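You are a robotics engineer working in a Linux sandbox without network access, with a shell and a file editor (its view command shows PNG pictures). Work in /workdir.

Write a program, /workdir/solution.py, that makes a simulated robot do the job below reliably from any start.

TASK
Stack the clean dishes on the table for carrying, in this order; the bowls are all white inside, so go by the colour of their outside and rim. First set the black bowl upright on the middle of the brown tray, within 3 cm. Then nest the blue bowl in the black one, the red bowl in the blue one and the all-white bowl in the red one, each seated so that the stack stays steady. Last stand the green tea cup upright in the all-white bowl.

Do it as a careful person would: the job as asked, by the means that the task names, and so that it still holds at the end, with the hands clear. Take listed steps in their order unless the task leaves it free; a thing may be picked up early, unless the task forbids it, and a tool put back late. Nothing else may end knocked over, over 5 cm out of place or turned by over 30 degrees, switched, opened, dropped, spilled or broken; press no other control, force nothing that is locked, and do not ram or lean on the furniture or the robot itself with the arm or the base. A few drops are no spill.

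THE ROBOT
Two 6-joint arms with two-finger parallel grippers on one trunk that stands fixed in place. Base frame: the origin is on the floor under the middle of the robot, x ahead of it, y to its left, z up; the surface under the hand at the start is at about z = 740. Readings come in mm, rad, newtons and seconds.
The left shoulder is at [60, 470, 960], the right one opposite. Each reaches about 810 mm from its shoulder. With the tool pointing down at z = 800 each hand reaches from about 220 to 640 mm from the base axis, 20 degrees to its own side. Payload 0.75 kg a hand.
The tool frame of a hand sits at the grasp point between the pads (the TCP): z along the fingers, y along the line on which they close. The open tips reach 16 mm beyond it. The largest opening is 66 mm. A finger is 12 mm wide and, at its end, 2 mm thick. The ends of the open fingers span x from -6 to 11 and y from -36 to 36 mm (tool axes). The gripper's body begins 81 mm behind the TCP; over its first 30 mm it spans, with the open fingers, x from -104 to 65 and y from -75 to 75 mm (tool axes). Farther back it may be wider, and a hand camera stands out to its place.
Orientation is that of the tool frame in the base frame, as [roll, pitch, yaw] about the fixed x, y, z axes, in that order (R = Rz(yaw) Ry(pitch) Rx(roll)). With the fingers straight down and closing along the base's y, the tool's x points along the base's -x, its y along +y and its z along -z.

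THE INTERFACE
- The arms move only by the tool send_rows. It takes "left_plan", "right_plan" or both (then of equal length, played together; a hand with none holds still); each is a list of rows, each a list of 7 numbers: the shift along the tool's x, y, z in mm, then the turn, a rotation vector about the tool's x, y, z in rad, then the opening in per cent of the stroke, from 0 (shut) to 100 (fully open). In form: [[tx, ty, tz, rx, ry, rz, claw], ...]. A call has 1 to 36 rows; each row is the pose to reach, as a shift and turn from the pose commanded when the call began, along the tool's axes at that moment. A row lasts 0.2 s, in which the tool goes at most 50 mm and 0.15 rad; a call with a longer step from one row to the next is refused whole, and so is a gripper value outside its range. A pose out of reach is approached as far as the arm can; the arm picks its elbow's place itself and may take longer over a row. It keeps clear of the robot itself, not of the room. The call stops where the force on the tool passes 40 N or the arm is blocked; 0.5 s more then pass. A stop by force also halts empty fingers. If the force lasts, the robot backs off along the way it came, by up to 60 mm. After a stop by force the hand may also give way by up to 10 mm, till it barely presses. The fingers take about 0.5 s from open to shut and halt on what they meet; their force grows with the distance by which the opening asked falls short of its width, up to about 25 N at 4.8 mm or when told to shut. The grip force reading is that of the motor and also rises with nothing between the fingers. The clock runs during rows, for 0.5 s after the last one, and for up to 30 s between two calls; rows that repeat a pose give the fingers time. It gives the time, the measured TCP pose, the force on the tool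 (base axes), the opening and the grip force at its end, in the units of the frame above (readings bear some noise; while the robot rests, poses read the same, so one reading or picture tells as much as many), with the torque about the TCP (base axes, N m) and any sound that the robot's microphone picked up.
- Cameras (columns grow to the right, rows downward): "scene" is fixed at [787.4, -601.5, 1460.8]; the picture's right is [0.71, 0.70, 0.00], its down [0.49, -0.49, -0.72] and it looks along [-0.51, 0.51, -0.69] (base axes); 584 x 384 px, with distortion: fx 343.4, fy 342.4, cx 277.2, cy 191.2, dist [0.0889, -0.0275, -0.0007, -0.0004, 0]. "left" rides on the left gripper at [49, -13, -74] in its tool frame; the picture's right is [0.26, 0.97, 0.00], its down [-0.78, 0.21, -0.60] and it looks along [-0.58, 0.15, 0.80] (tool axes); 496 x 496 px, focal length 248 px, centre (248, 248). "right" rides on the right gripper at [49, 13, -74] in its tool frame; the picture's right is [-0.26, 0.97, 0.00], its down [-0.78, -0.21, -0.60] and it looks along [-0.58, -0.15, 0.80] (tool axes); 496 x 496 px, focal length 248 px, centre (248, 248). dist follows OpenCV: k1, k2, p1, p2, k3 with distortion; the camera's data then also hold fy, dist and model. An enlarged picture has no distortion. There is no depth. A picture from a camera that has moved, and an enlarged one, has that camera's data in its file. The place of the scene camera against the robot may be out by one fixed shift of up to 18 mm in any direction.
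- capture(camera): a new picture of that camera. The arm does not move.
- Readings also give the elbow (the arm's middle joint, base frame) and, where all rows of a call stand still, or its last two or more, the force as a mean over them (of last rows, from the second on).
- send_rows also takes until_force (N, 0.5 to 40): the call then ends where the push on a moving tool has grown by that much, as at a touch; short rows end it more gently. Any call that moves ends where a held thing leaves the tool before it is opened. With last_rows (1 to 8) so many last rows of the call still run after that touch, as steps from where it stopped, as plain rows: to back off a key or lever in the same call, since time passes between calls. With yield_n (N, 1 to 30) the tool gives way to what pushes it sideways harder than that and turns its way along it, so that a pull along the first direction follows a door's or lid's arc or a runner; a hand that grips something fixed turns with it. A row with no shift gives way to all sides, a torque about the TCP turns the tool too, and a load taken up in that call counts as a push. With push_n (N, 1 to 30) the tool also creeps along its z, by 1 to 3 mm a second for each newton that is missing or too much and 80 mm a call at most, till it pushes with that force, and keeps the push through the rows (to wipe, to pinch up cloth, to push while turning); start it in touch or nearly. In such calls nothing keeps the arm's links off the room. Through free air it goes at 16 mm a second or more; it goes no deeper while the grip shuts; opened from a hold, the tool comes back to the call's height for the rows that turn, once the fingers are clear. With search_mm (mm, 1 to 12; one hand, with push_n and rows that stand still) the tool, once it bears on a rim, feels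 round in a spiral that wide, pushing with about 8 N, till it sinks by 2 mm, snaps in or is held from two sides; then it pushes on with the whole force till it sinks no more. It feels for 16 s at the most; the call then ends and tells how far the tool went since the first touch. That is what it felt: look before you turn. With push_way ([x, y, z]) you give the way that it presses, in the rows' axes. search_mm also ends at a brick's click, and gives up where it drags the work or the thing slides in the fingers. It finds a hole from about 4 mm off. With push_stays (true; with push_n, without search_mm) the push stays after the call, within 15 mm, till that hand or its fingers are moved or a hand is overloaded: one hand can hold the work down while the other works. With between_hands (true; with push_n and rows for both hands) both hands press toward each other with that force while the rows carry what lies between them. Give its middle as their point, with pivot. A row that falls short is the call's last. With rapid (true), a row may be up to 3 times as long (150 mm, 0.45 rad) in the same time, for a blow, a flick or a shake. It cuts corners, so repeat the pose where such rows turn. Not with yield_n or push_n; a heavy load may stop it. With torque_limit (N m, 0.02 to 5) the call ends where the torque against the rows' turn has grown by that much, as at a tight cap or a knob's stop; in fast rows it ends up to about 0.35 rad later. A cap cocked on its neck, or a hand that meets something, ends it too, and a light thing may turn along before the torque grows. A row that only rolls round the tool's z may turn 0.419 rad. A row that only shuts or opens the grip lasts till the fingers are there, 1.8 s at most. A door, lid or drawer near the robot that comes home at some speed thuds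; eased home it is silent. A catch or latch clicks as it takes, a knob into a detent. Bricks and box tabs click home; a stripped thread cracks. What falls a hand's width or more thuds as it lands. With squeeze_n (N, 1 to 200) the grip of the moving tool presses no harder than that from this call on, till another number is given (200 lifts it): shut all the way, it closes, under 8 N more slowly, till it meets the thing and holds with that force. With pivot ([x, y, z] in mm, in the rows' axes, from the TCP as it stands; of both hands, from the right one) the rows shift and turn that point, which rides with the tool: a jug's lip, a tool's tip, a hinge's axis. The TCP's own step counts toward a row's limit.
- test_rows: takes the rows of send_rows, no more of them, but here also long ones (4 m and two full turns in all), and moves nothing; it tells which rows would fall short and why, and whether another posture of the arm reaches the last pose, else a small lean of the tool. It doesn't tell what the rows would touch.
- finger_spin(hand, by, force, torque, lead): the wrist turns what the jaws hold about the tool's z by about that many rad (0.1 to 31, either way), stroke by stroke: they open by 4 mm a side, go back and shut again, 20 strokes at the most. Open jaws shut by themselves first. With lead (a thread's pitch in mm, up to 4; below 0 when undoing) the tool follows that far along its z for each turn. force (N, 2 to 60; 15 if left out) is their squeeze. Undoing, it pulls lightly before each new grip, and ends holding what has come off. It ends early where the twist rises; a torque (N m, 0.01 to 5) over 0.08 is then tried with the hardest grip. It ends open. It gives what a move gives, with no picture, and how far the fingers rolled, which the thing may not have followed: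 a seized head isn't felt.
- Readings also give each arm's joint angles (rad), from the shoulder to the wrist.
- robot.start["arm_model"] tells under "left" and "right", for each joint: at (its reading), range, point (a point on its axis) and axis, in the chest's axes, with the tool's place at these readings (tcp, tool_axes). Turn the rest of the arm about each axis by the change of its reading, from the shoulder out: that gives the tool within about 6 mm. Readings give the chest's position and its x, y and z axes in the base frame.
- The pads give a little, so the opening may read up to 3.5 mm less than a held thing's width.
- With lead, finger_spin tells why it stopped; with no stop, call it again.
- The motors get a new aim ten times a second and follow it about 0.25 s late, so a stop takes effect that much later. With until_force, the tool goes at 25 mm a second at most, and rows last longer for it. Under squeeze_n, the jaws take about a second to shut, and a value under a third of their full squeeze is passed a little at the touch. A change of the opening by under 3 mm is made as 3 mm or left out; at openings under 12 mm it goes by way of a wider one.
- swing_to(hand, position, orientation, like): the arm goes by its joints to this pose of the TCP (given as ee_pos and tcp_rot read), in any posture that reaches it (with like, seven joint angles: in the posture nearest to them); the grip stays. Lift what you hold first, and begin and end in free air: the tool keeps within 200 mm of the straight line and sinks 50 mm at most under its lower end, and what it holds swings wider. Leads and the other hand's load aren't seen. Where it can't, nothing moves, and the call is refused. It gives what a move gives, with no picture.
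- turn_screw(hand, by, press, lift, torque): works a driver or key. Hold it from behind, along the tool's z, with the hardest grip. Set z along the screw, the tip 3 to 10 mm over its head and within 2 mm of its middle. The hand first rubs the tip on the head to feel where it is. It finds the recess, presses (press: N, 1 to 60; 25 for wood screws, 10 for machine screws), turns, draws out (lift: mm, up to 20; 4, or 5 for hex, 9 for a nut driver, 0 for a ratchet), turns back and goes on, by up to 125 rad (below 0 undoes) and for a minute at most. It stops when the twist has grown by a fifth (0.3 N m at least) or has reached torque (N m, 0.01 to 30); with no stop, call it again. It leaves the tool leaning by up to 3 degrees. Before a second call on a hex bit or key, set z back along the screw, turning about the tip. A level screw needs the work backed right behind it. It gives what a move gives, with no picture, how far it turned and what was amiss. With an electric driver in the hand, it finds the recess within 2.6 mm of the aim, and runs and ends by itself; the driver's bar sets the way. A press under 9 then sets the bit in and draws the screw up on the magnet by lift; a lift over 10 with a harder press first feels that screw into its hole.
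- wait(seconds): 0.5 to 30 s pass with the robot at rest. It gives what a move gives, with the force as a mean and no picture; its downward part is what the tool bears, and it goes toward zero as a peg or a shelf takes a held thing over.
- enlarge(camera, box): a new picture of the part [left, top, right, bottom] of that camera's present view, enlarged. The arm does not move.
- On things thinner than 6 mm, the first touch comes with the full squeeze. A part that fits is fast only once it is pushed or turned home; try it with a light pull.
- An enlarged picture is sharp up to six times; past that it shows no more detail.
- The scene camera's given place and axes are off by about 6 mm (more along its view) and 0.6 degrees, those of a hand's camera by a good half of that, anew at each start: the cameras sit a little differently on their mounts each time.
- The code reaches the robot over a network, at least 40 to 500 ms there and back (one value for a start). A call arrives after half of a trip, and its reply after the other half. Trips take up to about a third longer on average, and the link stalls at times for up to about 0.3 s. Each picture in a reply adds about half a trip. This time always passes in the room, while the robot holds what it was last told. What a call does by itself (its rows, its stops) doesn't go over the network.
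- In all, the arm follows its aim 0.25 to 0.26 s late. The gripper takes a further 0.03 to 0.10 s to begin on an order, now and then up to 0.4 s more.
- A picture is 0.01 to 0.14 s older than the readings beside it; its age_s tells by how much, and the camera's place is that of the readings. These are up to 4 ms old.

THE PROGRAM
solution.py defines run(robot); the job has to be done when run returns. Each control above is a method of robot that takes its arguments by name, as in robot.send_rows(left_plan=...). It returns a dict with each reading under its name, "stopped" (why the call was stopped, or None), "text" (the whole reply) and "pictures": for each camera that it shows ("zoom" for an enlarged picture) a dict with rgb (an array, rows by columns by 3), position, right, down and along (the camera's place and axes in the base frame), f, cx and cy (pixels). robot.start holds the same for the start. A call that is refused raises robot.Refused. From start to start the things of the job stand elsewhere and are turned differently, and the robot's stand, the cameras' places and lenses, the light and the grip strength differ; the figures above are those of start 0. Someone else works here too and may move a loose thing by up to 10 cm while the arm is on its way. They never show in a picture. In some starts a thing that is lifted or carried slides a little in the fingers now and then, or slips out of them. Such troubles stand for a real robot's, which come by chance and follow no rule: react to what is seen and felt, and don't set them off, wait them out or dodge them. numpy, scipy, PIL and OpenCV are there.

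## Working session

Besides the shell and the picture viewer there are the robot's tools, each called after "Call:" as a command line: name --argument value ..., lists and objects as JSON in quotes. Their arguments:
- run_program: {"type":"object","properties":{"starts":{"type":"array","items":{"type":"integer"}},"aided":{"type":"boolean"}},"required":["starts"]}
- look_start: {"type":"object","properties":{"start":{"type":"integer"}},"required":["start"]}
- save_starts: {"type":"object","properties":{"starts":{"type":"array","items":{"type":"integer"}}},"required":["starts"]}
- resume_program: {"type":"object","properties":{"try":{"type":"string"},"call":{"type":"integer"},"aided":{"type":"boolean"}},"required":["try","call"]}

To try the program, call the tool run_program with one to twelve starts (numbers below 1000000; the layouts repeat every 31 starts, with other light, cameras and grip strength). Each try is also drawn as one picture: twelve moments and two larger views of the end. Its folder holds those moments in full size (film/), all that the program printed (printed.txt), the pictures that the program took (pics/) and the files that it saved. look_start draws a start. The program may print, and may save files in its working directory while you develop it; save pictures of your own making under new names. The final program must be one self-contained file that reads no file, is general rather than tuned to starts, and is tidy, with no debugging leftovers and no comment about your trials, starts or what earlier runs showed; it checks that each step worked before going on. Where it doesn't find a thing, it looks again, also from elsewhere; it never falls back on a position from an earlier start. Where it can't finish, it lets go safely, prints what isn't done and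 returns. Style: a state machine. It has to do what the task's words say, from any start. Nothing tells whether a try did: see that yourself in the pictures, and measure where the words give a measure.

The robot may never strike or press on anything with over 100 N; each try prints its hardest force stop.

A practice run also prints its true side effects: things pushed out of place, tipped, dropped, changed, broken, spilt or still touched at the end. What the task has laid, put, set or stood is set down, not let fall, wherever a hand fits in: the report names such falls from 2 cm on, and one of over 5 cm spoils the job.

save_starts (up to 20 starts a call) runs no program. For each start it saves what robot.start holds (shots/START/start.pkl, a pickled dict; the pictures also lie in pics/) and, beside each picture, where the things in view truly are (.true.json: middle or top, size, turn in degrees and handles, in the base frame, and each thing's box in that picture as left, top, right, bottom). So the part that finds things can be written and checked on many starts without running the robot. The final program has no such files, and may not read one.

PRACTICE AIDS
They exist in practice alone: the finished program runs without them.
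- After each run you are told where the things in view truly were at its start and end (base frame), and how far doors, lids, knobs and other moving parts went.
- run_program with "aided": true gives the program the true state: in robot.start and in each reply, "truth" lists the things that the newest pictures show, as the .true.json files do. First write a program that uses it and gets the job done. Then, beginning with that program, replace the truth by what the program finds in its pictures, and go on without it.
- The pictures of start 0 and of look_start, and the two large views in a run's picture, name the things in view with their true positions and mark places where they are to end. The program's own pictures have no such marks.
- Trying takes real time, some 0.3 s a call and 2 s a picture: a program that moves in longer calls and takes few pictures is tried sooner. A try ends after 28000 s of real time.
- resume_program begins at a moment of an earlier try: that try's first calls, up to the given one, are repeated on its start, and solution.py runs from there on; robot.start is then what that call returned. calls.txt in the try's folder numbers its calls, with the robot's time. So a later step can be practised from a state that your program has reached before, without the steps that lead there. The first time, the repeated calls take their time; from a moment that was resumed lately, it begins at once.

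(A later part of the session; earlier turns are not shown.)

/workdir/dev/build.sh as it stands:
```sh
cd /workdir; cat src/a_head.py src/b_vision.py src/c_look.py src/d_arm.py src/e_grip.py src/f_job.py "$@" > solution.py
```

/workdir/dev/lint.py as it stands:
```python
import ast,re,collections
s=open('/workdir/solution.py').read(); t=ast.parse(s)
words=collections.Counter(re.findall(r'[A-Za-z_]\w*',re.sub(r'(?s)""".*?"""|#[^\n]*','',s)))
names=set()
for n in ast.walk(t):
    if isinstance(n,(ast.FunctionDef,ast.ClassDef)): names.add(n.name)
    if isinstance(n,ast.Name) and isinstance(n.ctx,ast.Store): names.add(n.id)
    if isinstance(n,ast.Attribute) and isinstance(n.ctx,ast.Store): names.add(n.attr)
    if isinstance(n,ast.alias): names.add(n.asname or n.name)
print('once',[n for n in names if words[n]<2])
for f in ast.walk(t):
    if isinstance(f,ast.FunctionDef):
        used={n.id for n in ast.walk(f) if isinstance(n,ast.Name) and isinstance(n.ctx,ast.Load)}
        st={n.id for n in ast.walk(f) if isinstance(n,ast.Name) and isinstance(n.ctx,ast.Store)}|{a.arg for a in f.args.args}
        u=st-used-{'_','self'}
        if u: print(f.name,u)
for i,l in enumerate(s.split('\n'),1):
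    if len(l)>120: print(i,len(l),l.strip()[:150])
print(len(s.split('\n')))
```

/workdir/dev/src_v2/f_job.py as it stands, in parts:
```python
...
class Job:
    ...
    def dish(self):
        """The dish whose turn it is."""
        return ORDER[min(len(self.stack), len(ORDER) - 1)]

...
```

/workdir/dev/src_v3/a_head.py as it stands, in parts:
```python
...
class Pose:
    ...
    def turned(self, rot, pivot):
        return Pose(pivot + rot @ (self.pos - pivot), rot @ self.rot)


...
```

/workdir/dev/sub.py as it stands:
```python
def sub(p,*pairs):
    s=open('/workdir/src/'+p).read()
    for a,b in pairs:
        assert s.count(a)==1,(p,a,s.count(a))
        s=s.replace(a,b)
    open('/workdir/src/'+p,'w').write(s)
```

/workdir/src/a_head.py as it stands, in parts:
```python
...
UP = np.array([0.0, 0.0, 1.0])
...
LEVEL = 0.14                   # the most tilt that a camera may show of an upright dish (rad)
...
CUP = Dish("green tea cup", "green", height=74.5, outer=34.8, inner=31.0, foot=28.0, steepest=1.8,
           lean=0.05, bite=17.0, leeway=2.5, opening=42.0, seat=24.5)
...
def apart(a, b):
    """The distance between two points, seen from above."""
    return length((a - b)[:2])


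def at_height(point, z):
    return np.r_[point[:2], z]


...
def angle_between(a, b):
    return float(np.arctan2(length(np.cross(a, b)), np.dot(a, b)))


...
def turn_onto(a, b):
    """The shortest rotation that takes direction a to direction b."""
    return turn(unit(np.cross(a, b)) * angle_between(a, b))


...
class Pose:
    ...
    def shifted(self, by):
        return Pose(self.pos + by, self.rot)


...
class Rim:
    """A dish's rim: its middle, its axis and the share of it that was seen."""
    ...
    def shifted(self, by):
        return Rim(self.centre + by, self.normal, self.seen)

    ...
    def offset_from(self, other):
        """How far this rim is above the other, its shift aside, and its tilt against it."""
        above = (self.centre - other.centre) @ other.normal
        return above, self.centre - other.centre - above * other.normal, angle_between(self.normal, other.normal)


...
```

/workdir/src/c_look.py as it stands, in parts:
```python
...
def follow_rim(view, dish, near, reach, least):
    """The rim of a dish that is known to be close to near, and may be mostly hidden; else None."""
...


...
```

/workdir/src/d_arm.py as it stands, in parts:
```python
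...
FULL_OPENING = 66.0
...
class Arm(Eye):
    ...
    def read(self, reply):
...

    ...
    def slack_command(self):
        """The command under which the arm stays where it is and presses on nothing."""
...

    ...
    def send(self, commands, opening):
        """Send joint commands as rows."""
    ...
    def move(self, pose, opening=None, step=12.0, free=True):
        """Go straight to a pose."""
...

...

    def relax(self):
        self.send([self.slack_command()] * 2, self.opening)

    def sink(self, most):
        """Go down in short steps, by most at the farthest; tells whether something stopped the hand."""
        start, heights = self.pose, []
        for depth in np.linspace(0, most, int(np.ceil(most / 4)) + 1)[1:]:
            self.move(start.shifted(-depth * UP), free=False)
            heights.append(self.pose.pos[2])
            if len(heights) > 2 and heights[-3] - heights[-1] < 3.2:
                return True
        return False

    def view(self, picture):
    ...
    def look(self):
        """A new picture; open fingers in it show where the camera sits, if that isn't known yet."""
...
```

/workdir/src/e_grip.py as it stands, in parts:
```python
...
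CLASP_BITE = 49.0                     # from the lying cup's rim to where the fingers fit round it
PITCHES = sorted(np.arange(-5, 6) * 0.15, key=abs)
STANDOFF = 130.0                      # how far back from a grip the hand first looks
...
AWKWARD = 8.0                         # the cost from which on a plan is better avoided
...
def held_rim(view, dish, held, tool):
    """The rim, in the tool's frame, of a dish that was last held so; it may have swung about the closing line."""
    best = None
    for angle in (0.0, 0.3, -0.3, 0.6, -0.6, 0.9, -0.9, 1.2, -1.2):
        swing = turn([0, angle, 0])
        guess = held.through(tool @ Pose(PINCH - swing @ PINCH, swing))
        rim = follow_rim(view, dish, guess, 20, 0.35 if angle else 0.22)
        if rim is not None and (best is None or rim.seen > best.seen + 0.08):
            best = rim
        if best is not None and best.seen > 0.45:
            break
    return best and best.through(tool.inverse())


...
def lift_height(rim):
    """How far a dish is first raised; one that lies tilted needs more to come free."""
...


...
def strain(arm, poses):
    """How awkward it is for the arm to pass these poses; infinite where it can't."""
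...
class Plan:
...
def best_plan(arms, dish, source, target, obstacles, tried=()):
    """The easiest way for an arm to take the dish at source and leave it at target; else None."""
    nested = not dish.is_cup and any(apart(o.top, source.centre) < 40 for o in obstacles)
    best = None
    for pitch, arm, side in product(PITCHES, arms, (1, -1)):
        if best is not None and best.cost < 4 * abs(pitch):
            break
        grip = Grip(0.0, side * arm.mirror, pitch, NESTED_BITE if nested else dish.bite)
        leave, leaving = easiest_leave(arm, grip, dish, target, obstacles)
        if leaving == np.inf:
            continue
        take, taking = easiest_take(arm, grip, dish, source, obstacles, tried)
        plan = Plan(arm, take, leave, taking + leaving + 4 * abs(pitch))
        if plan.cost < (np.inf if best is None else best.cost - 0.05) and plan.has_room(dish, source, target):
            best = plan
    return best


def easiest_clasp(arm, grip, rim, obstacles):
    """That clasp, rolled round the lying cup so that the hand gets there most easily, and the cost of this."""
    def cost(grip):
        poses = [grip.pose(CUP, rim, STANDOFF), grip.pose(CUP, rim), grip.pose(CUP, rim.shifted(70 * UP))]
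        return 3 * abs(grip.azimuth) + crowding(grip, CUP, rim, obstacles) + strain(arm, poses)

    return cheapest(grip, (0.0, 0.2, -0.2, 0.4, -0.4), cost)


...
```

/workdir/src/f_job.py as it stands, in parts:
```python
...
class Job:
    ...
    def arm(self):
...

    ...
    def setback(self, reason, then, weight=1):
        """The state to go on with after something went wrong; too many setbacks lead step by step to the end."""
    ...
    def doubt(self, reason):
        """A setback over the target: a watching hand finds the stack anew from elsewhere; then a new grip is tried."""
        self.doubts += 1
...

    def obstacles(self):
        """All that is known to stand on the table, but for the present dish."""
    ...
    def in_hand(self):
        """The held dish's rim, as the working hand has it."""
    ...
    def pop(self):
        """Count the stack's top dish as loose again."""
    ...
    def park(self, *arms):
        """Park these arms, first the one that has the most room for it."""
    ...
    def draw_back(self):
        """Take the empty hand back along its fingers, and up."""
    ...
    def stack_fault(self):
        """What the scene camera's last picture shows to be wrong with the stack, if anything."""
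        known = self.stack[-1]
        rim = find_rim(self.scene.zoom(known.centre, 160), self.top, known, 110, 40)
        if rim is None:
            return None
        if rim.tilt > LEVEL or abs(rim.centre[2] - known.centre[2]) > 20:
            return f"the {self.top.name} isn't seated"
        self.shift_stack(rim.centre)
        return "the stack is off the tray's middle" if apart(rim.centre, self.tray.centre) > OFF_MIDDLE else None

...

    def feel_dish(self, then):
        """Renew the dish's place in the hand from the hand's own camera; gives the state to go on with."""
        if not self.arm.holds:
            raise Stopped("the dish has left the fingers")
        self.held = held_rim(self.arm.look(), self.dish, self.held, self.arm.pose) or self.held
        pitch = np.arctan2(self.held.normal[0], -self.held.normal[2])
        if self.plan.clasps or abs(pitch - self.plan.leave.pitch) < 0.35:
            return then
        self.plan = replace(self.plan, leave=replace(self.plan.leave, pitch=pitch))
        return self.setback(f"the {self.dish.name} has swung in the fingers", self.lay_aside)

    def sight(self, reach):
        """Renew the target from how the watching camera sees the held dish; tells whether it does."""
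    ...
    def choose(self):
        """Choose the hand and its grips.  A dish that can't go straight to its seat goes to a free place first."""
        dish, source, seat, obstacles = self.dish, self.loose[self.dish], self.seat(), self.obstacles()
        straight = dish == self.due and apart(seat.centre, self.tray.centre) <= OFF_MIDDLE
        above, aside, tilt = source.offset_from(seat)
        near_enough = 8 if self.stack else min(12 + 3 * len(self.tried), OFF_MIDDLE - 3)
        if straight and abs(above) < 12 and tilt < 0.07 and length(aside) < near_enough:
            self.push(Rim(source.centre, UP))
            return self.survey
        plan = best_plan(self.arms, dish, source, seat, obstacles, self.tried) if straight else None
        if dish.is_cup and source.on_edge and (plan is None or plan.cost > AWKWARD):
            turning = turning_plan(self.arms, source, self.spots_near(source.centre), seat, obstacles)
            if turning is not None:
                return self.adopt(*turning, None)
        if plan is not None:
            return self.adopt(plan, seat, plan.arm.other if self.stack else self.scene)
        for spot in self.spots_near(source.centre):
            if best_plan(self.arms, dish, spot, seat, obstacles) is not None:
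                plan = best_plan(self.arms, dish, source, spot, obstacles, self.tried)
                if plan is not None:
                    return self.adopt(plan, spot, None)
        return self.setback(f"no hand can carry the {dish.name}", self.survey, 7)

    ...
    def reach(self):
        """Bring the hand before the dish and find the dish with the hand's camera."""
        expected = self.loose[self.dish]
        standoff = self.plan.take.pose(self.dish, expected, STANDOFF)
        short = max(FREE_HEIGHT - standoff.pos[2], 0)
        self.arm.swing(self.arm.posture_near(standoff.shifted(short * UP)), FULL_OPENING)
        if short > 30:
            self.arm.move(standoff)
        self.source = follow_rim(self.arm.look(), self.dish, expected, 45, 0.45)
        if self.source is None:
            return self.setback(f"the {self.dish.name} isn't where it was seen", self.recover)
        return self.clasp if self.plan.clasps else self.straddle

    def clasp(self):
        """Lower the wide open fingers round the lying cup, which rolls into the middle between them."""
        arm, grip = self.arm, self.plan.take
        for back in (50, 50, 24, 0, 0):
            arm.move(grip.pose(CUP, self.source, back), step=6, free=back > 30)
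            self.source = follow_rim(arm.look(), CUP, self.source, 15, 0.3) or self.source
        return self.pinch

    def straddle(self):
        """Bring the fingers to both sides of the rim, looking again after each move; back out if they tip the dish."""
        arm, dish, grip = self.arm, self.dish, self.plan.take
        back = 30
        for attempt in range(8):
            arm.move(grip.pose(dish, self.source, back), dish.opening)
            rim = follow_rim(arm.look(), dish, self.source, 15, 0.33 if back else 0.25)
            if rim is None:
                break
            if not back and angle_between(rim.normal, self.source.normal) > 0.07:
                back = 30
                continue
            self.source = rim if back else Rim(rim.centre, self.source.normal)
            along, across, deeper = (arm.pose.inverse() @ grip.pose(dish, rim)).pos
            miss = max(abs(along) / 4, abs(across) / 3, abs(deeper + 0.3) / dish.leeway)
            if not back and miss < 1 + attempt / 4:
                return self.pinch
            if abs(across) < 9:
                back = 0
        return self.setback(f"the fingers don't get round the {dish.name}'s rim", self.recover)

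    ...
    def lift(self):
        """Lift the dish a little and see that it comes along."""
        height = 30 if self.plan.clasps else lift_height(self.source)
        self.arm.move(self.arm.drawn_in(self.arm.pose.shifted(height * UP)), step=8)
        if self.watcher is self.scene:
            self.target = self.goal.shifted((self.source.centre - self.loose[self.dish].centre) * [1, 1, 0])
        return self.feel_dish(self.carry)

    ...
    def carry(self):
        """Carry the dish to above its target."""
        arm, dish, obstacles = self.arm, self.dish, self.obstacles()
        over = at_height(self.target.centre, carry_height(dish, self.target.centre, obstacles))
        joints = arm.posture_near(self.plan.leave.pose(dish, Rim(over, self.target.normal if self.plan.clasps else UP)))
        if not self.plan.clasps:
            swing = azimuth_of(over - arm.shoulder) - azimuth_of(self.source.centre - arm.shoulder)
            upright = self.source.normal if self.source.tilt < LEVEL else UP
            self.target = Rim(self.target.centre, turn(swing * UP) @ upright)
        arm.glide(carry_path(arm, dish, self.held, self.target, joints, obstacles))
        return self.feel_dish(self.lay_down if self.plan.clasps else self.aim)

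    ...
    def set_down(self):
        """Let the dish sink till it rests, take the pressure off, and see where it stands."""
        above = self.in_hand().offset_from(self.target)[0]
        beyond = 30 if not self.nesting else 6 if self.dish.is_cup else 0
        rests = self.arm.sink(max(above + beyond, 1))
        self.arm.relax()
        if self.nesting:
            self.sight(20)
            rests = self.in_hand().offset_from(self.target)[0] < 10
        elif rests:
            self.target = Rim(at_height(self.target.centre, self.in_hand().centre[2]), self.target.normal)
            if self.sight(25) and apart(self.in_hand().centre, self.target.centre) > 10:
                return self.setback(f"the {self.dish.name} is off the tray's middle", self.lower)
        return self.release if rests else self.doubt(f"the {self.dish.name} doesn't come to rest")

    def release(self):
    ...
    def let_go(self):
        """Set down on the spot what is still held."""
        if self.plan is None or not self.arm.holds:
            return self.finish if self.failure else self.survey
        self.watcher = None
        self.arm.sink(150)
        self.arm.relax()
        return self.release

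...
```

```bash
cd /workdir && cp -r src dev/src_v4 && cat dev/t44.py dev/t40.py && cat runs/029_start165/trace.txt | tail -60 | cut -c1-200
```

```text
from lib import *
from reg import pic
import re
from multiprocessing import Pool
D={d.colour:d for d in ORDER}
def vec(s): return np.array([float(x) for x in s.split()])
cases=[]
for f in sorted(glob.glob('/workdir/runs/02[0569]*/trace.txt')):
    L=open(f).read().split('\n'); run=f.split('/')[-2]; plan=None
    for i,l in enumerate(L):
        m=re.match(r'\s+(\w+) (left|right) az (\S+)/\S+ f(\S+) p(\S+)',l)
        if m: plan=m.groups()
        m=re.match(r'\s+#(\d+) reach (\w+) \[(.*?)\].*TRUE \[([^]]*)\]t0y',l)
        if m:
            k=re.match(r'\s+#(\d+) straddle (\w+) \[(.*?)\].*TRUE \[([^]]*)\]',L[i+2])
            if k and length(vec(k[4])-vec(m[4]))<8: cases.append((run,m[2],plan,int(m[1]),vec(m[3]),int(k[1]),vec(k[3]),vec(m[4])))
def one(c):
    run,col,plan,c0,p0,c1,p1,true=c; v0,v1=View(pic(run,c0)),View(pic(run,c1))
    r0=follow_rim(v0,D[col],Rim(p0,UP),20,.4)
    if r0 is None: return
    r1=follow_rim(v1,D[col],Rim(p1,r0.normal),20,.3)
    if r1 is None: return
    move=v1.pos-v0.pos; pred=turn_onto(UP,r0.normal)@move-move
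    sh=np.array([60,470 if plan[1]=='left' else -470,960.]); out=heading(azimuth_of(true-sh))
    return np.r_[r1.centre-r0.centre,pred,r0.tilt,float(plan[4]),apart(true,sh),r0.normal@out,(r0.centre-true)@out,r0.centre[2]-true[2]-D[col].height/2]
with Pool(2) as P: R=np.array([r for r in P.map(one,cases) if r is not None])
np.save('appr.npy',R); d,p=R[:,:3],R[:,3:6]; print(len(R),'tilt',np.degrees(np.percentile(R[:,6],[50,90,99,100])))
for k in (0,-.5,-1,-1.3,1): print(k,np.percentile(np.linalg.norm(d-k*p,axis=1),[50,90,99]), 'z',np.percentile((d-k*p)[:,2],[1,10,50,90,99]))
for lo,hi in((0,450),(450,550),(550,620),(620,800)):
    m=(R[:,8]>lo)&(R[:,8]<=hi); print(lo,m.sum(),'n.out',np.degrees(np.percentile(R[m,9],[5,50,95])),'out',np.percentile(R[m,10],[5,50,95]),'z',np.percentile(R[m,11],[5,50,95]))
from lib import *
import time
from multiprocessing import Pool
class R: pass
r=R(); r.start=pickle.load(open('/workdir/shots/0/start.pkl','rb')); arms=[]; arms+=[Arm(r,h,arms) for h in('left','right')]
for b in arms: b.joints=park_posture(b)
def one(k):
    rng=np.random.default_rng(k); s=k%20
    T=json.load(open(f'/workdir/shots/{s}/pics/000_scene.true.json'))['things']; tr=[t for t in T if 'tray' in t['name']][0]; T.remove(tr)
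    tray=Tray(np.r_[tr['centre'][:2],760.],np.radians(tr['yaw'])); homes=[np.array(t['centre']) for t in T[:5]]
    seat=Rim(at_height(tray.centre,885.),UP); ob=[Obstacle(at_height(tray.centre,860.),58)]+[Obstacle(np.r_[t['centre'][:2],862.],45) for t in T if 'can' in t['name']]
    while True:
        p=at_height(tray.centre+(homes[4]-tray.centre)*rng.uniform(0,1)+rng.normal(size=3)*55,773)
        if min(apart(p,o.top)-o.radius for o in ob)>38: break
    src=cup_on_side(p,rng.uniform(0,7)); t=time.time()
    pl=best_plan(arms,CUP,src,seat,ob)
    if pl and pl.cost<=AWKWARD: return 'rim',pl.cost,p,time.time()-t
    tp=turning_plan(arms,src,free_spots(CUP,p,tray,homes,ob),seat,ob)
    if tp: return 'clasp',tp[0].cost,p,time.time()-t
    return ('awk' if pl else 'none'),pl.cost if pl else 0,np.r_[p[:2],apart(p,tray.centre),np.degrees(azimuth_of(src.normal)),np.degrees(azimuth_of(tray.centre-p))],time.time()-t
with Pool(2) as P: O=P.map(one,range(160))
for k in ('rim','clasp','awk','none'):
    o=[x for x in O if x[0]==k]; print(k,len(o),np.percentile([x[1] for x in o]+[0],[50,90,100]),'t',np.percentile([x[3] for x in o]+[0],[50,100]))
    if k in('awk','none'): print(*[x[2].round() for x in o])
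   #234 straddle green [626. -59. 810.] d[ 5. 16. 10.] n8.3 s0.90 togo [15.7 -0.2 32.4] TRUE [634 -76 778]t0y178
   #236 straddle green NONE  TRUE [656 -50 778]t0y178
   SETBACK the fingers don't get round the green tea cup's rim
RECOVER #236 t422
SURVEY #238 t427
   #243 find_dishes green [652. -62. 813.] d[-10. -13. -16.] n0.2 s0.94  TRUE [656 -50 778]t0y178
   #245 stack_fault white [378. -92. 838.] d[ 0.  0. -7.] n0.1 s0.83  TRUE [385 -78 815]t0y169 [385 -78 801]t0y97
CHOOSE #245 t440
    green right az -86/-130 f1 p-0.75 c5.1 tray [378.9 -80.9 760. ] cans [array([744., 136., 862.])] shift [0.  0.  2.2]
WATCH #245 t440
   #248 find_stack white [373. -77. 846.] d[-0. -1. -1.] n2.0 s0.92  TRUE [385 -78 815]t0y169 [385 -78 801]t0y97
REACH #248 t449
   #250 reach green [650. -31. 816.] d[-2. 31.  3.] n8.3 s0.94  TRUE [656 -50 778]t0y178
STRADDLE #250 t456
   #252 straddle green [651. -33. 819.] d[ 1. -1.  3.] n8.5 s0.67 togo [-4.5 -3.8 29.4] TRUE [656 -50 778]t0y178
   #254 straddle green [654. -40. 817.] d[ 3. -8. -2.] n8.9 s0.95 togo [35.5 -9.5 29. ] TRUE [656 -50 778]t0y178
   #256 straddle green [650. -34. 816.] d[-4.  6. -2.] n8.8 s0.58 togo [6.4 8.2 3.4] TRUE [656 -50 778]t0y178
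   #258 straddle green [652. -39. 817.] d[ 3. -5.  2.] n8.7 s0.87 togo [28.6 -9.9 22.3] TRUE [656 -50 778]t0y178
   #260 straddle green [654. -42. 816.] d[ 1. -3. -1.] n8.9 s0.64 togo [47.  -3.8 30.6] TRUE [656 -50 778]t0y178
   #262 straddle green [651. -38. 816.] d[-3.  4. -0.] n8.7 s0.85 togo [24.6  2.1 13. ] TRUE [656 -50 778]t0y178
   #264 straddle green [652. -39. 817.] d[ 1. -2.  1.] n8.7 s0.92 togo [31.8 -3.9 20.9] TRUE [656 -50 778]t0y178
   #266 straddle green [651. -37. 816.] d[-1.  2. -1.] n8.7 s0.83 togo [20.4  2.6 12.7] TRUE [656 -50 778]t0y178
   SETBACK the fingers don't get round the green tea cup's rim
RECOVER #266 t478
SURVEY #268 t484
   #272 find_dishes green [652. -63. 813.] d[-10. -13. -17.] n0.2 s0.94  TRUE [656 -50 778]t0y178
   #274 stack_fault white [378. -92. 838.] d[-0. -0. -7.] n0.1 s0.83  TRUE [385 -78 815]t0y169 [385 -78 801]t0y97
CHOOSE #274 t493
    green right az -206/-130 f1 p0.75 c5.3 tray [378.9 -80.9 760. ] cans [array([744., 136., 862.])] shift [0.  0.  2.2]
WATCH #274 t493
   #277 find_stack white [376. -72. 836.] d[ 0. -1. -1.] n2.0 s0.92  TRUE [385 -78 815]t0y169 [385 -78 801]t0y97
REACH #277 t502
   #280 reach green [641. -40. 795.] d[-11.  22. -18.] n8.9 s0.92  TRUE [656 -50 778]t0y178
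STRADDLE #280 t513
   #282 straddle green [647. -24. 807.] d[ 6. 16. 12.] n8.3 s0.88 togo [17.4 -1.8 36.8] TRUE [660 -45 778]t0y178
   #284 straddle green NONE  TRUE [682 -11 778]t0y178
   SETBACK the fingers don't get round the green tea cup's rim
RECOVER #284 t520
SURVEY #286 t525
   #291 find_dishes green [678. -23. 813.] d[-10. -13. -16.] n0.4 s0.94  TRUE [682 -11 778]t0y178
   #293 stack_fault white [378. -92. 839.] d[ 0.  0. -7.] n0.1 s0.84  TRUE [385 -78 815]t0y169 [385 -78 801]t0y97
CHOOSE #293 t538
   SETBACK no hand can carry the green tea cup
    green right az -206/-130 f1 p0.75 c5.3 tray [378.9 -80.9 760. ] cans [array([744., 136., 862.])] shift [0.  0.  2.2]
SURVEY #293 t538
   #295 find_dishes green [678. -23. 813.] d[ -9. -12. -17.] n0.1 s0.95  TRUE [682 -11 778]t0y178
   #297 stack_fault white [376. -94. 836.] d[-2. -2. -9.] n0.2 s0.81  TRUE [385 -78 815]t0y169 [385 -78 801]t0y97
CHOOSE #297 t538
   SETBACK no hand can carry the green tea cup
    green right az -206/-130 f1 p0.75 c5.3 tray [378.9 -80.9 760. ] cans [array([744., 136., 862.])] shift [0.  0.  2.2]
SURVEY #297 t538
   #299 find_dishes green [678. -24. 812.] d[ -9. -12. -17.] n0.1 s0.96  TRUE [682 -11 778]t0y178
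   #301 stack_fault white [380. -90. 841.] d[ 4.  3. -5.] n0.1 s0.84  TRUE [385 -78 815]t0y169 [385 -78 801]t0y97
CHOOSE #301 t538
   SETBACK no hand can carry the green tea cup
    green right az -206/-130 f1 p0.75 c5.3 tray [378.9 -80.9 760. ] cans [array([744., 136., 862.])] shift [0.  0.  2.2]
LAY_ASIDE #301 t538
FINISH #301 t538
REPORT #301 t538
END ['bowl[385 -78 775]t0y-47', 'tray[380 -72 750]t0y-2', 'bowl[385 -78 788]t0y-83', 'bowl[385 -78 801]t0y97', 'bowl[385 -78 815]t0y169', ' cup[682 -11 778]t0y178']
```

```bash
cd /workdir && cat > /tmp/e1.py <<'EOF'
exec(open('dev/sub.py').read())
sub('e_grip.py',
("PITCHES = sorted(np.arange(-5, 6) * 0.15, key=abs)","PITCHES = sorted(np.arange(-6, 8) * 0.15, key=abs)"),
("        if best is not None and best.seen > 0.45:\n            break\n    return best and","        if best is not None and best.seen > 0.35:\n            break\n    return best and"),
("""        plan = Plan(arm, take, leave, taking + leaving + 4 * abs(pitch))
""","""        plan = Plan(arm, take, leave, taking + leaving + 4 * abs(pitch) + 2 * max(-pitch - 0.3, 0))
"""),
("(0.0, 0.2, -0.2, 0.4, -0.4), cost)","(0.0, 0.2, -0.2, 0.4, -0.4, 0.55, -0.55), cost)"),
)
sub('d_arm.py',
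("""        start, heights = self.pose, []
        for depth in np.linspace(0, most, int(np.ceil(most / 4)) + 1)[1:]:
            self.move(start.shifted(-depth * UP), free=False)
            heights.append(self.pose.pos[2])
            if len(heights) > 2 and heights[-3] - heights[-1] < 3.2:
                return True
""","""        start, sunk = self.pose, []
        for depth in np.linspace(0, most, int(np.ceil(most / 4)) + 1)[1:]:
            self.move(start.shifted(-depth * UP), free=False)
            sunk.append(start.pos[2] - self.pose.pos[2])
            if len(sunk) > 2 and (sunk[-1] - sunk[-3] < 3.2 or sunk[-1] < depth - 5.5):
                return True
"""))
sub('f_job.py',
("""        if dish.is_cup and source.on_edge and (plan is None or plan.cost > AWKWARD):""",
 """        if dish.is_cup and source.tilt > 0.9 and (plan is None or plan.cost > AWKWARD):"""),
("""        if rim is None:
            if self.arm.holds:
                return self.setback("the stack isn't to be seen", self.lay_aside, 3)
            self.pop()
            return self.setback("the stack isn't to be seen", self.survey, 3)
""","""        if rim is None:
            self.pop()
            return self.setback("the stack isn't to be seen", self.lay_aside, 3)
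"""),
("""            return self.setback(f"the {self.dish.name} isn't where it was seen", self.recover)
        return self.clasp if self.plan.clasps else self.straddle
""","""            return self.setback(f"the {self.dish.name} isn't where it was seen", self.recover)
        if angle_between(self.source.normal, expected.normal) > 0.25:
            self.loose[self.dish] = self.source
            self.draw_back()
            self.park(*self.arms)
            return self.setback(f"the {self.dish.name} doesn't lie as it seemed to", self.choose)
        if self.plan.clasps:
            return self.clasp
        if strain(self.arm, [self.plan.take.pose(self.dish, self.source)]) > 4:
            plan = best_plan([self.arm], self.dish, self.source, self.target, self.obstacles(), self.tried[:-1])
            if plan is not None and abs(plan.take.pitch) > abs(self.plan.take.pitch):
                self.plan = plan
                self.draw_back()
                return self.reach
        return self.straddle
"""),
("""            arm.move(grip.pose(CUP, self.source, back), step=6, free=back > 30)
""","""            self.approach(back, FULL_OPENING, step=6, free=back > 30)
"""),
("""        arm, grip = self.arm, self.plan.take
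        for back in (50, 50, 24, 0, 0):""","""        for back in (50, 50, 24, 0, 0):"""),
("follow_rim(arm.look(), CUP, self.source, 15, 0.3)","follow_rim(self.arm.look(), CUP, self.source, 15, 0.3)"),
("""        back = 30
        for attempt in range(8):
            arm.move(grip.pose(dish, self.source, back), dish.opening)
""","""        back = clear = 30 / np.cos(grip.pitch)
        for attempt in range(8):
            self.approach(back, dish.opening)
"""),
("""                back = 30
                continue""","""                back = clear
                continue"""),
("            if abs(across) < 9:\n","            if np.hypot(along, across) < 10:\n"),
("lift_height(self.source)\n","lift_height(self.loose[self.dish])\n"),
("self.source.normal if self.source.tilt < LEVEL else UP","self.source.normal if self.loose[dish].tilt < LEVEL else UP"),
("""    def feel_dish(self, then):""",'''    def approach(self, back, opening, **how):
        """Move the hand to so far before its grip; the dish's seeming tilt shows how the hand is truly turned."""
        pose = self.plan.take.pose(self.dish, self.source, back)
        way = pose.pos - self.arm.pose.pos
        correction = turn_onto(self.source.normal, self.loose[self.dish].normal) @ way - way
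        self.source = self.source.shifted(correction)
        self.arm.move(pose.shifted(correction), opening, **how)

    def feel_dish(self, then):'''),
("""        elif rests:
            self.target = Rim(at_height(self.target.centre, self.in_hand().centre[2]), self.target.normal)
            if self.sight(25) and apart(self.in_hand().centre, self.target.centre) > 10:
                return self.setback(f"the {self.dish.name} is off the tray's middle", self.lower)
        return self.release if rests else self.doubt(f"the {self.dish.name} doesn't come to rest")
""","""XXX"""),
)
EOF
grep -n "def set_down" -A16 src/f_job.py
```

```text
408:    def set_down(self):
409-        """Let the dish sink till it rests, take the pressure off, and see where it stands."""
410-        above = self.in_hand().offset_from(self.target)[0]
411-        beyond = 30 if not self.nesting else 6 if self.dish.is_cup else 0
412-        rests = self.arm.sink(max(above + beyond, 1))
413-        self.arm.relax()
414-        if self.nesting:
415-            self.sight(20)
416-            rests = self.in_hand().offset_from(self.target)[0] < 10
417-        elif rests:
418-            self.target = Rim(at_height(self.target.centre, self.in_hand().centre[2]), self.target.normal)
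419-            if self.sight(25) and apart(self.in_hand().centre, self.target.centre) > 10:
420-                return self.setback(f"the {self.dish.name} is off the tray's middle", self.lower)
421-        return self.release if rests else self.doubt(f"the {self.dish.name} doesn't come to rest")
422-
423-    def release(self):
424-        self.loose[self.dish] = self.in_hand()
```

```bash
cd /workdir && cat > /tmp/e1.py <<'EOF'
exec(open('dev/sub.py').read())
sub('e_grip.py',
("PITCHES = sorted(np.arange(-5, 6) * 0.15, key=abs)","PITCHES = sorted(np.arange(-6, 8) * 0.15, key=abs)"),
("        if best is not None and best.seen > 0.45:\n            break\n    return best and","        if best is not None and best.seen > 0.35:\n            break\n    return best and"),
("""        plan = Plan(arm, take, leave, taking + leaving + 4 * abs(pitch))
""","""        plan = Plan(arm, take, leave, taking + leaving + 4 * abs(pitch) + 2 * max(-pitch - 0.3, 0))
"""),
("(0.0, 0.2, -0.2, 0.4, -0.4), cost)","(0.0, 0.2, -0.2, 0.4, -0.4, 0.55, -0.55), cost)"),
)
sub('d_arm.py',
('''        """Go down in short steps, by most at the farthest; tells whether something stopped the hand."""
        start, heights = self.pose, []
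        for depth in np.linspace(0, most, int(np.ceil(most / 4)) + 1)[1:]:
            self.move(start.shifted(-depth * UP), free=False)
            heights.append(self.pose.pos[2])
            if len(heights) > 2 and heights[-3] - heights[-1] < 3.2:
                return True
        return False
''','''        """Go down in short steps till something stops the hand, by most at the farthest; then take the pressure off."""
        start, sunk = self.pose, []
        for depth in np.linspace(0, most, int(np.ceil(most / 4)) + 1)[1:]:
            self.move(start.shifted(-depth * UP), free=False)
            sunk.append(start.pos[2] - self.pose.pos[2])
            if len(sunk) > 2 and (sunk[-1] - sunk[-3] < 3.2 or sunk[-1] < depth - 5.5):
                break
        self.send([self.slack_command()] * 2, self.opening)
'''),
('''    def relax(self):
        self.send([self.slack_command()] * 2, self.opening)

''',''))
sub('f_job.py',
("""        if dish.is_cup and source.on_edge and (plan is None or plan.cost > AWKWARD):""",
 """        if dish.is_cup and source.tilt > 0.9 and (plan is None or plan.cost > AWKWARD):"""),
("""        if rim is None:
            if self.arm.holds:
                return self.setback("the stack isn't to be seen", self.lay_aside, 3)
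            self.pop()
            return self.setback("the stack isn't to be seen", self.survey, 3)
""","""        if rim is None:
            self.pop()
            return self.setback("the stack isn't to be seen", self.lay_aside, 3)
"""),
("""            return self.setback(f"the {self.dish.name} isn't where it was seen", self.recover)
        return self.clasp if self.plan.clasps else self.straddle
""","""            return self.setback(f"the {self.dish.name} isn't where it was seen", self.recover)
        if angle_between(self.source.normal, expected.normal) > 0.25:
            self.loose[self.dish] = self.source
            self.draw_back()
            self.park(*self.arms)
            return self.setback(f"the {self.dish.name} doesn't lie as it seemed to", self.choose)
        if self.plan.clasps:
            return self.clasp
        if strain(self.arm, [self.plan.take.pose(self.dish, self.source)]) > 4:
            plan = best_plan([self.arm], self.dish, self.source, self.target, self.obstacles(), self.tried[:-1])
            if plan is not None and abs(plan.take.pitch) > abs(self.plan.take.pitch):
                self.plan = plan
                self.draw_back()
                return self.reach
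        return self.straddle
"""),
("""        back = 30
        for attempt in range(8):
            arm.move(grip.pose(dish, self.source, back), dish.opening)
""","""        back = clear = 30 / np.cos(grip.pitch)
        for attempt in range(8):
            self.approach(grip.pose(dish, self.source, back))
"""),
("""                back = 30
                continue""","""                back = clear
                continue"""),
("            if abs(across) < 9:\n","            if np.hypot(along, across) < 10:\n"),
("lift_height(self.source)\n","lift_height(self.loose[self.dish])\n"),
("self.source.normal if self.source.tilt < LEVEL else UP","self.source.normal if self.loose[dish].tilt < LEVEL else UP"),
("""    def feel_dish(self, then):""",'''    def approach(self, pose):
        """Move the hand to a pose by the dish.  How tilted a standing dish seems shows how the hand truly leans."""
        way, known = pose.pos - self.arm.pose.pos, self.loose[self.dish]
        correction = (turn_onto(self.source.normal, known.normal) @ way - way) * (known.tilt < LEVEL)
        self.source = self.source.shifted(correction)
        self.arm.move(pose.shifted(correction), self.dish.opening)

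    def feel_dish(self, then):'''),
("""        rests = self.arm.sink(max(above + beyond, 1))
        self.arm.relax()
        if self.nesting:
            self.sight(20)
            rests = self.in_hand().offset_from(self.target)[0] < 10
        elif rests:
""","""        self.arm.sink(max(above + beyond, 1))
        if self.nesting:
            self.sight(20)
            if self.in_hand().offset_from(self.target)[0] > 10:
                return self.doubt(f"the {self.dish.name} doesn't sink into the bowl")
        else:
"""),
("""        return self.release if rests else self.doubt(f"the {self.dish.name} doesn't come to rest")
""","""        return self.release
"""),
("Let the dish sink till it rests, take the pressure off, and see","Let the dish sink till it rests, and see"),
("""        self.arm.sink(150)
        self.arm.relax()
""","""        self.arm.sink(150)
"""),
)
EOF
python /tmp/e1.py && sh dev/build.sh && python dev/lint.py; cd dev && cat lib.py && time python t40.py
```

```text
once ['__matmul__']
body_edges {'dish'}
view {'picture'}
pose {'dish'}
1765
import sys, os
sys.path.insert(0,'/workdir/dev')
from geo import load
from mont import mont
from PIL import Image
import pickle, json, glob
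for f in ('a_head','b_vision','c_look','d_arm','e_grip'):
    exec(compile(open(f'/workdir/src/{f}.py').read(),f,'exec'))
np.set_printoptions(precision=2, suppress=True, linewidth=200)
def draw(view,dish,rim,im=None,col=(0,255,0)):
    im=np.ascontiguousarray(view.rgb.astype(np.uint8)) if im is None else im
    for p in view.project(rim.centre+dish.edge*spokes(rim.normal,72)): cv2.circle(im,tuple(int(round(x)) for x in p),1,col,-1)
    return im
def picture(run,call):
    """the picture taken by that call number"""
    d=glob.glob(f'/workdir/runs/{run}')[0]
    calls=[int(l.split()[0]) for l in open(d+'/calls.txt') if l.split()[-1] in('capture','enlarge')]
    names=sorted(n[:-4] for n in glob.glob(d+'/pics/*.png') if not os.path.basename(n).startswith('000_'))
    names.sort(key=lambda n:int(os.path.basename(n).split('_')[0]))
    return load(names[calls.index(call)])
def show(run,calls,cols=4,size=400):
    ims=[]
    for c in calls:
        im=picture(run,c)['rgb']; im=np.ascontiguousarray(cv2.resize(im,(size,size*im.shape[0]//im.shape[1]),interpolation=cv2.INTER_AREA)); cv2.putText(im,str(c),(4,18),0,.6,(0,255,0),2); ims.append(im)
    mont(ims,cols,'/workdir/dev/m.png')
rim 58 [6.08 7.41 7.93] t [1.76 2.02]
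clasp 93 [ 6.64  8.88 11.03] t [ 3.79 10.25]
awk 1 [4.19 7.55 8.38] t [0.96 1.93]
[ 639.   39.  281.  164. -179.]
none 8 [0. 0. 0.] t [2.09 3.17]
[213. -32. 124.  38. -12.] [ 664.   98.  341. -169.  180.] [676. -56. 318. 164. 179.] [ 618.  -15.  245.   96. -167.] [ 642.   45.  285. -154. -178.] [698.   4. 340. -57. 165.] [654.  41. 289. -11. 169.] [216.  70. 112. 140. -30.]
real	4m38.946s
user	8m34.165s
sys	0m0.416s
```

```bash
cd /workdir && sh dev/build.sh dev/trace.py && tail -5 solution.py
```

```text
            return r
        setattr(job,name,w)
    for name in 'clasp lay_down step_aside survey search choose watch reach straddle pinch lift carry aim lower set_down release check recover lay_aside let_go finish report'.split(): wrap(name)
    job.run()
    if last['truth']: log('END',[t['name'][-4:]+brief(t) for t in last['truth']])
```

Call:
run_program --starts '[165,196,194,203,204,205,159,186]' --aided true

```text
start 165: the program ran to its end; ended at 355 s after 211 calls; force stops 0; side effects: none; picture: runs/030_start165/film.png
truly, at the start (base frame, mm): rice bowl middle [298.0, 211.0, 771.0], turned -91.0 degrees; guest room tray middle [380.0, -72.0, 750.0], turned -2.0 degrees; rice bowl middle [399.0, -323.0, 771.0], turned -168.0 degrees; rice bowl middle [550.0, 196.0, 771.0], turned 132.0 degrees; rice bowl middle [627.0, -250.0, 771.0], turned 179.0 degrees; tea cup middle [628.0, -84.0, 778.0], turned 178.0 degrees
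truly, at the end (base frame, mm): rice bowl middle [384.0, -72.0, 775.0], turned -46.0 degrees; guest room tray middle [380.0, -72.0, 750.0], turned -2.0 degrees; rice bowl middle [384.0, -72.0, 788.0], turned -82.0 degrees; rice bowl middle [384.0, -72.0, 801.0], turned 98.0 degrees; rice bowl middle [384.0, -72.0, 815.0], turned -154.0 degrees; tea cup middle [385.0, -70.0, 833.0], turned -110.0 degrees
Done: the four bowls are nested on the tray and the cup stands in the top one.

start 196: the program ran to its end; ended at 326 s after 243 calls; force stops 0; side effects: none; picture: runs/030_start196/film.png
truly, at the start (base frame, mm): rice bowl middle [298.0, 211.0, 771.0], turned -91.0 degrees; guest room tray middle [380.0, -72.0, 750.0], turned -2.0 degrees; rice bowl middle [399.0, -323.0, 771.0], turned -168.0 degrees; rice bowl middle [550.0, 196.0, 771.0], turned 132.0 degrees; rice bowl middle [627.0, -250.0, 771.0], turned 179.0 degrees; tea cup middle [628.0, -84.0, 778.0], turned 178.0 degrees
truly, at the end (base frame, mm): rice bowl middle [393.0, -75.0, 775.0], turned 169.0 degrees; guest room tray middle [380.0, -72.0, 750.0], turned -2.0 degrees; rice bowl middle [393.0, -75.0, 788.0], turned -83.0 degrees; rice bowl middle [393.0, -75.0, 806.0], turned 67.0 degrees; rice bowl middle [394.0, -75.0, 826.0], turned -156.0 degrees; tea cup middle [394.0, -75.0, 844.0], turned -107.0 degrees
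setback @151 white: a move was stopped (stopped in row 4 (right hand): the held thing left the tool; the commanded pose is now the measured one)
Done: the four bowls are nested on the tray and the cup stands in the top one.

start 194: the program ran to its end; ended at 364 s after 209 calls; force stops 0; side effects: none; picture: runs/030_start194/film.png
truly, at the start (base frame, mm): rice bowl middle [303.0, 398.0, 771.0], turned -83.0 degrees; guest room tray middle [359.0, 174.0, 750.0], turned 8.0 degrees; rice bowl middle [329.0, -124.0, 771.0], turned -2.0 degrees; rice bowl middle [533.0, 402.0, 771.0], turned -166.0 degrees; rice bowl middle [597.0, -151.0, 771.0], turned 80.0 degrees; tea cup middle [677.0, 191.0, 778.0], turned 126.0 degrees; drink can middle [670.0, 350.0, 801.0], turned -60.0 degrees
truly, at the end (base frame, mm): rice bowl middle [367.0, 174.0, 775.0], turned -154.0 degrees; guest room tray middle [360.0, 173.0, 750.0], turned 8.0 degrees; rice bowl middle [367.0, 173.0, 794.0], turned 18.0 degrees; rice bowl middle [367.0, 174.0, 807.0], turned 90.0 degrees; rice bowl middle [367.0, 174.0, 821.0], turned 162.0 degrees; tea cup middle [368.0, 174.0, 839.0], turned 167.0 degrees
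Done: the four bowls are nested on the tray and the cup stands in the top one.

start 203: the program ran to its end; ended at 293 s after 202 calls; force stops 0; side effects: none; picture: runs/030_start203/film.png
truly, at the start (base frame, mm): rice bowl middle [322.0, 329.0, 771.0], turned -40.0 degrees; guest room tray middle [358.0, 36.0, 750.0], turned -4.0 degrees; rice bowl middle [341.0, -188.0, 771.0], turned -140.0 degrees; rice bowl middle [519.0, 309.0, 771.0], turned 38.0 degrees; rice bowl middle [583.0, -187.0, 771.0], turned -15.0 degrees; tea cup middle [626.0, 131.0, 778.0], turned -135.0 degrees; drink can middle [720.0, 300.0, 801.0], turned -60.0 degrees
truly, at the end (base frame, mm): rice bowl middle [361.0, 28.0, 775.0], turned -144.0 degrees; guest room tray middle [358.0, 36.0, 750.0], turned -4.0 degrees; rice bowl middle [361.0, 28.0, 788.0], turned -72.0 degrees; rice bowl middle [361.0, 27.0, 809.0], turned -60.0 degrees; rice bowl middle [361.0, 28.0, 822.0], turned 12.0 degrees; tea cup middle [360.0, 27.0, 840.0], turned 146.0 degrees
Done: the four bowls are nested on the tray and the cup stands in the top one.

start 204: the program ran to its end; ended at 286 s after 197 calls; force stops 0; side effects: none; picture: runs/030_start204/film.png
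truly, at the start (base frame, mm): rice bowl middle [264.0, 390.0, 771.0], turned 32.0 degrees; guest room tray middle [323.0, 100.0, 750.0], turned -90.0 degrees; rice bowl middle [276.0, -182.0, 771.0], turned -150.0 degrees; rice bowl middle [480.0, 383.0, 771.0], turned 148.0 degrees; rice bowl middle [522.0, -32.0, 771.0], turned -105.0 degrees; tea cup middle [622.0, 118.0, 778.0], turned 154.0 degrees; desk bell middle [723.0, -160.0, 771.0], turned -90.0 degrees
truly, at the end (base frame, mm): rice bowl middle [325.0, 104.0, 775.0], turned -79.0 degrees; guest room tray middle [323.0, 100.0, 750.0], turned -90.0 degrees; rice bowl middle [325.0, 104.0, 796.0], turned 150.0 degrees; rice bowl middle [325.0, 104.0, 809.0], turned 42.0 degrees; rice bowl middle [325.0, 104.0, 831.0], turned -85.0 degrees; tea cup middle [325.0, 102.0, 849.0], turned -169.0 degrees
Done: the four bowls are nested on the tray and the cup stands in the top one.

start 205: the program ran to its end; ended at 365 s after 210 calls; force stops 0; side effects: none; picture: runs/030_start205/film.png
truly, at the start (base frame, mm): rice bowl middle [340.0, 308.0, 771.0], turned -90.0 degrees; guest room tray middle [370.0, 95.0, 750.0], turned 176.0 degrees; rice bowl middle [267.0, -181.0, 771.0], turned 26.0 degrees; rice bowl middle [581.0, 299.0, 771.0], turned 73.0 degrees; rice bowl middle [494.0, -124.0, 771.0], turned 38.0 degrees; tea cup middle [610.0, 48.0, 778.0], turned -76.0 degrees; drink can middle [720.0, 200.0, 801.0], turned -60.0 degrees
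truly, at the end (base frame, mm): rice bowl middle [371.0, 92.0, 775.0], turned 169.0 degrees; guest room tray middle [372.0, 93.0, 750.0], turned 176.0 degrees; rice bowl middle [371.0, 93.0, 796.0], turned -27.0 degrees; rice bowl middle [371.0, 92.0, 818.0], turned 66.0 degrees; rice bowl middle [371.0, 92.0, 831.0], turned 30.0 degrees; tea cup middle [371.0, 91.0, 849.0], turned -148.0 degrees
Done: the four bowls are nested on the tray and the cup stands in the top one.

start 159: the program ran to its end; ended at 276 s after 199 calls; force stops 0; side effects: none; picture: runs/030_start159/film.png
truly, at the start (base frame, mm): rice bowl middle [315.0, 346.0, 771.0], turned -174.0 degrees; guest room tray middle [325.0, 47.0, 750.0], turned -93.0 degrees; rice bowl middle [310.0, -235.0, 771.0], turned -79.0 degrees; rice bowl middle [614.0, 279.0, 771.0], turned 131.0 degrees; rice bowl middle [492.0, -206.0, 771.0], turned -20.0 degrees; tea cup middle [576.0, 104.0, 778.0], turned -89.0 degrees
truly, at the end (base frame, mm): rice bowl middle [325.0, 39.0, 775.0], turned 68.0 degrees; guest room tray middle [325.0, 47.0, 750.0], turned -93.0 degrees; rice bowl middle [325.0, 39.0, 788.0], turned 32.0 degrees; rice bowl middle [325.0, 39.0, 809.0], turned 91.0 degrees; rice bowl middle [325.0, 39.0, 829.0], turned 46.0 degrees; tea cup middle [324.0, 38.0, 847.0], turned -174.0 degrees
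Done: the four bowls are nested on the tray and the cup stands in the top one.

start 186: the program ran to its end; ended at 326 s after 221 calls; force stops 0; side effects: none; picture: runs/030_start186/film.png
truly, at the start (base frame, mm): rice bowl middle [258.0, 183.0, 771.0], turned -6.0 degrees; guest room tray middle [336.0, -81.0, 750.0], turned -87.0 degrees; rice bowl middle [310.0, -345.0, 771.0], turned 21.0 degrees; rice bowl middle [443.0, 195.0, 771.0], turned 141.0 degrees; rice bowl middle [555.0, -348.0, 771.0], turned -180.0 degrees; tea cup middle [595.0, -159.0, 778.0], turned -111.0 degrees; drink can middle [670.0, 150.0, 801.0], turned -60.0 degrees
truly, at the end (base frame, mm): rice bowl middle [341.0, -81.0, 775.0], turned 56.0 degrees; guest room tray middle [336.0, -81.0, 750.0], turned -87.0 degrees; rice bowl middle [341.0, -81.0, 796.0], turned 144.0 degrees; rice bowl middle [341.0, -81.0, 815.0], turned 173.0 degrees; rice bowl middle [341.0, -81.0, 836.0], turned -103.0 degrees; tea cup middle [340.0, -80.0, 854.0], turned -154.0 degrees
setback @99 red: the fingers don't get round the red bowl's rim
Done: the four bowls are nested on the tray and the cup stands in the top one.
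```

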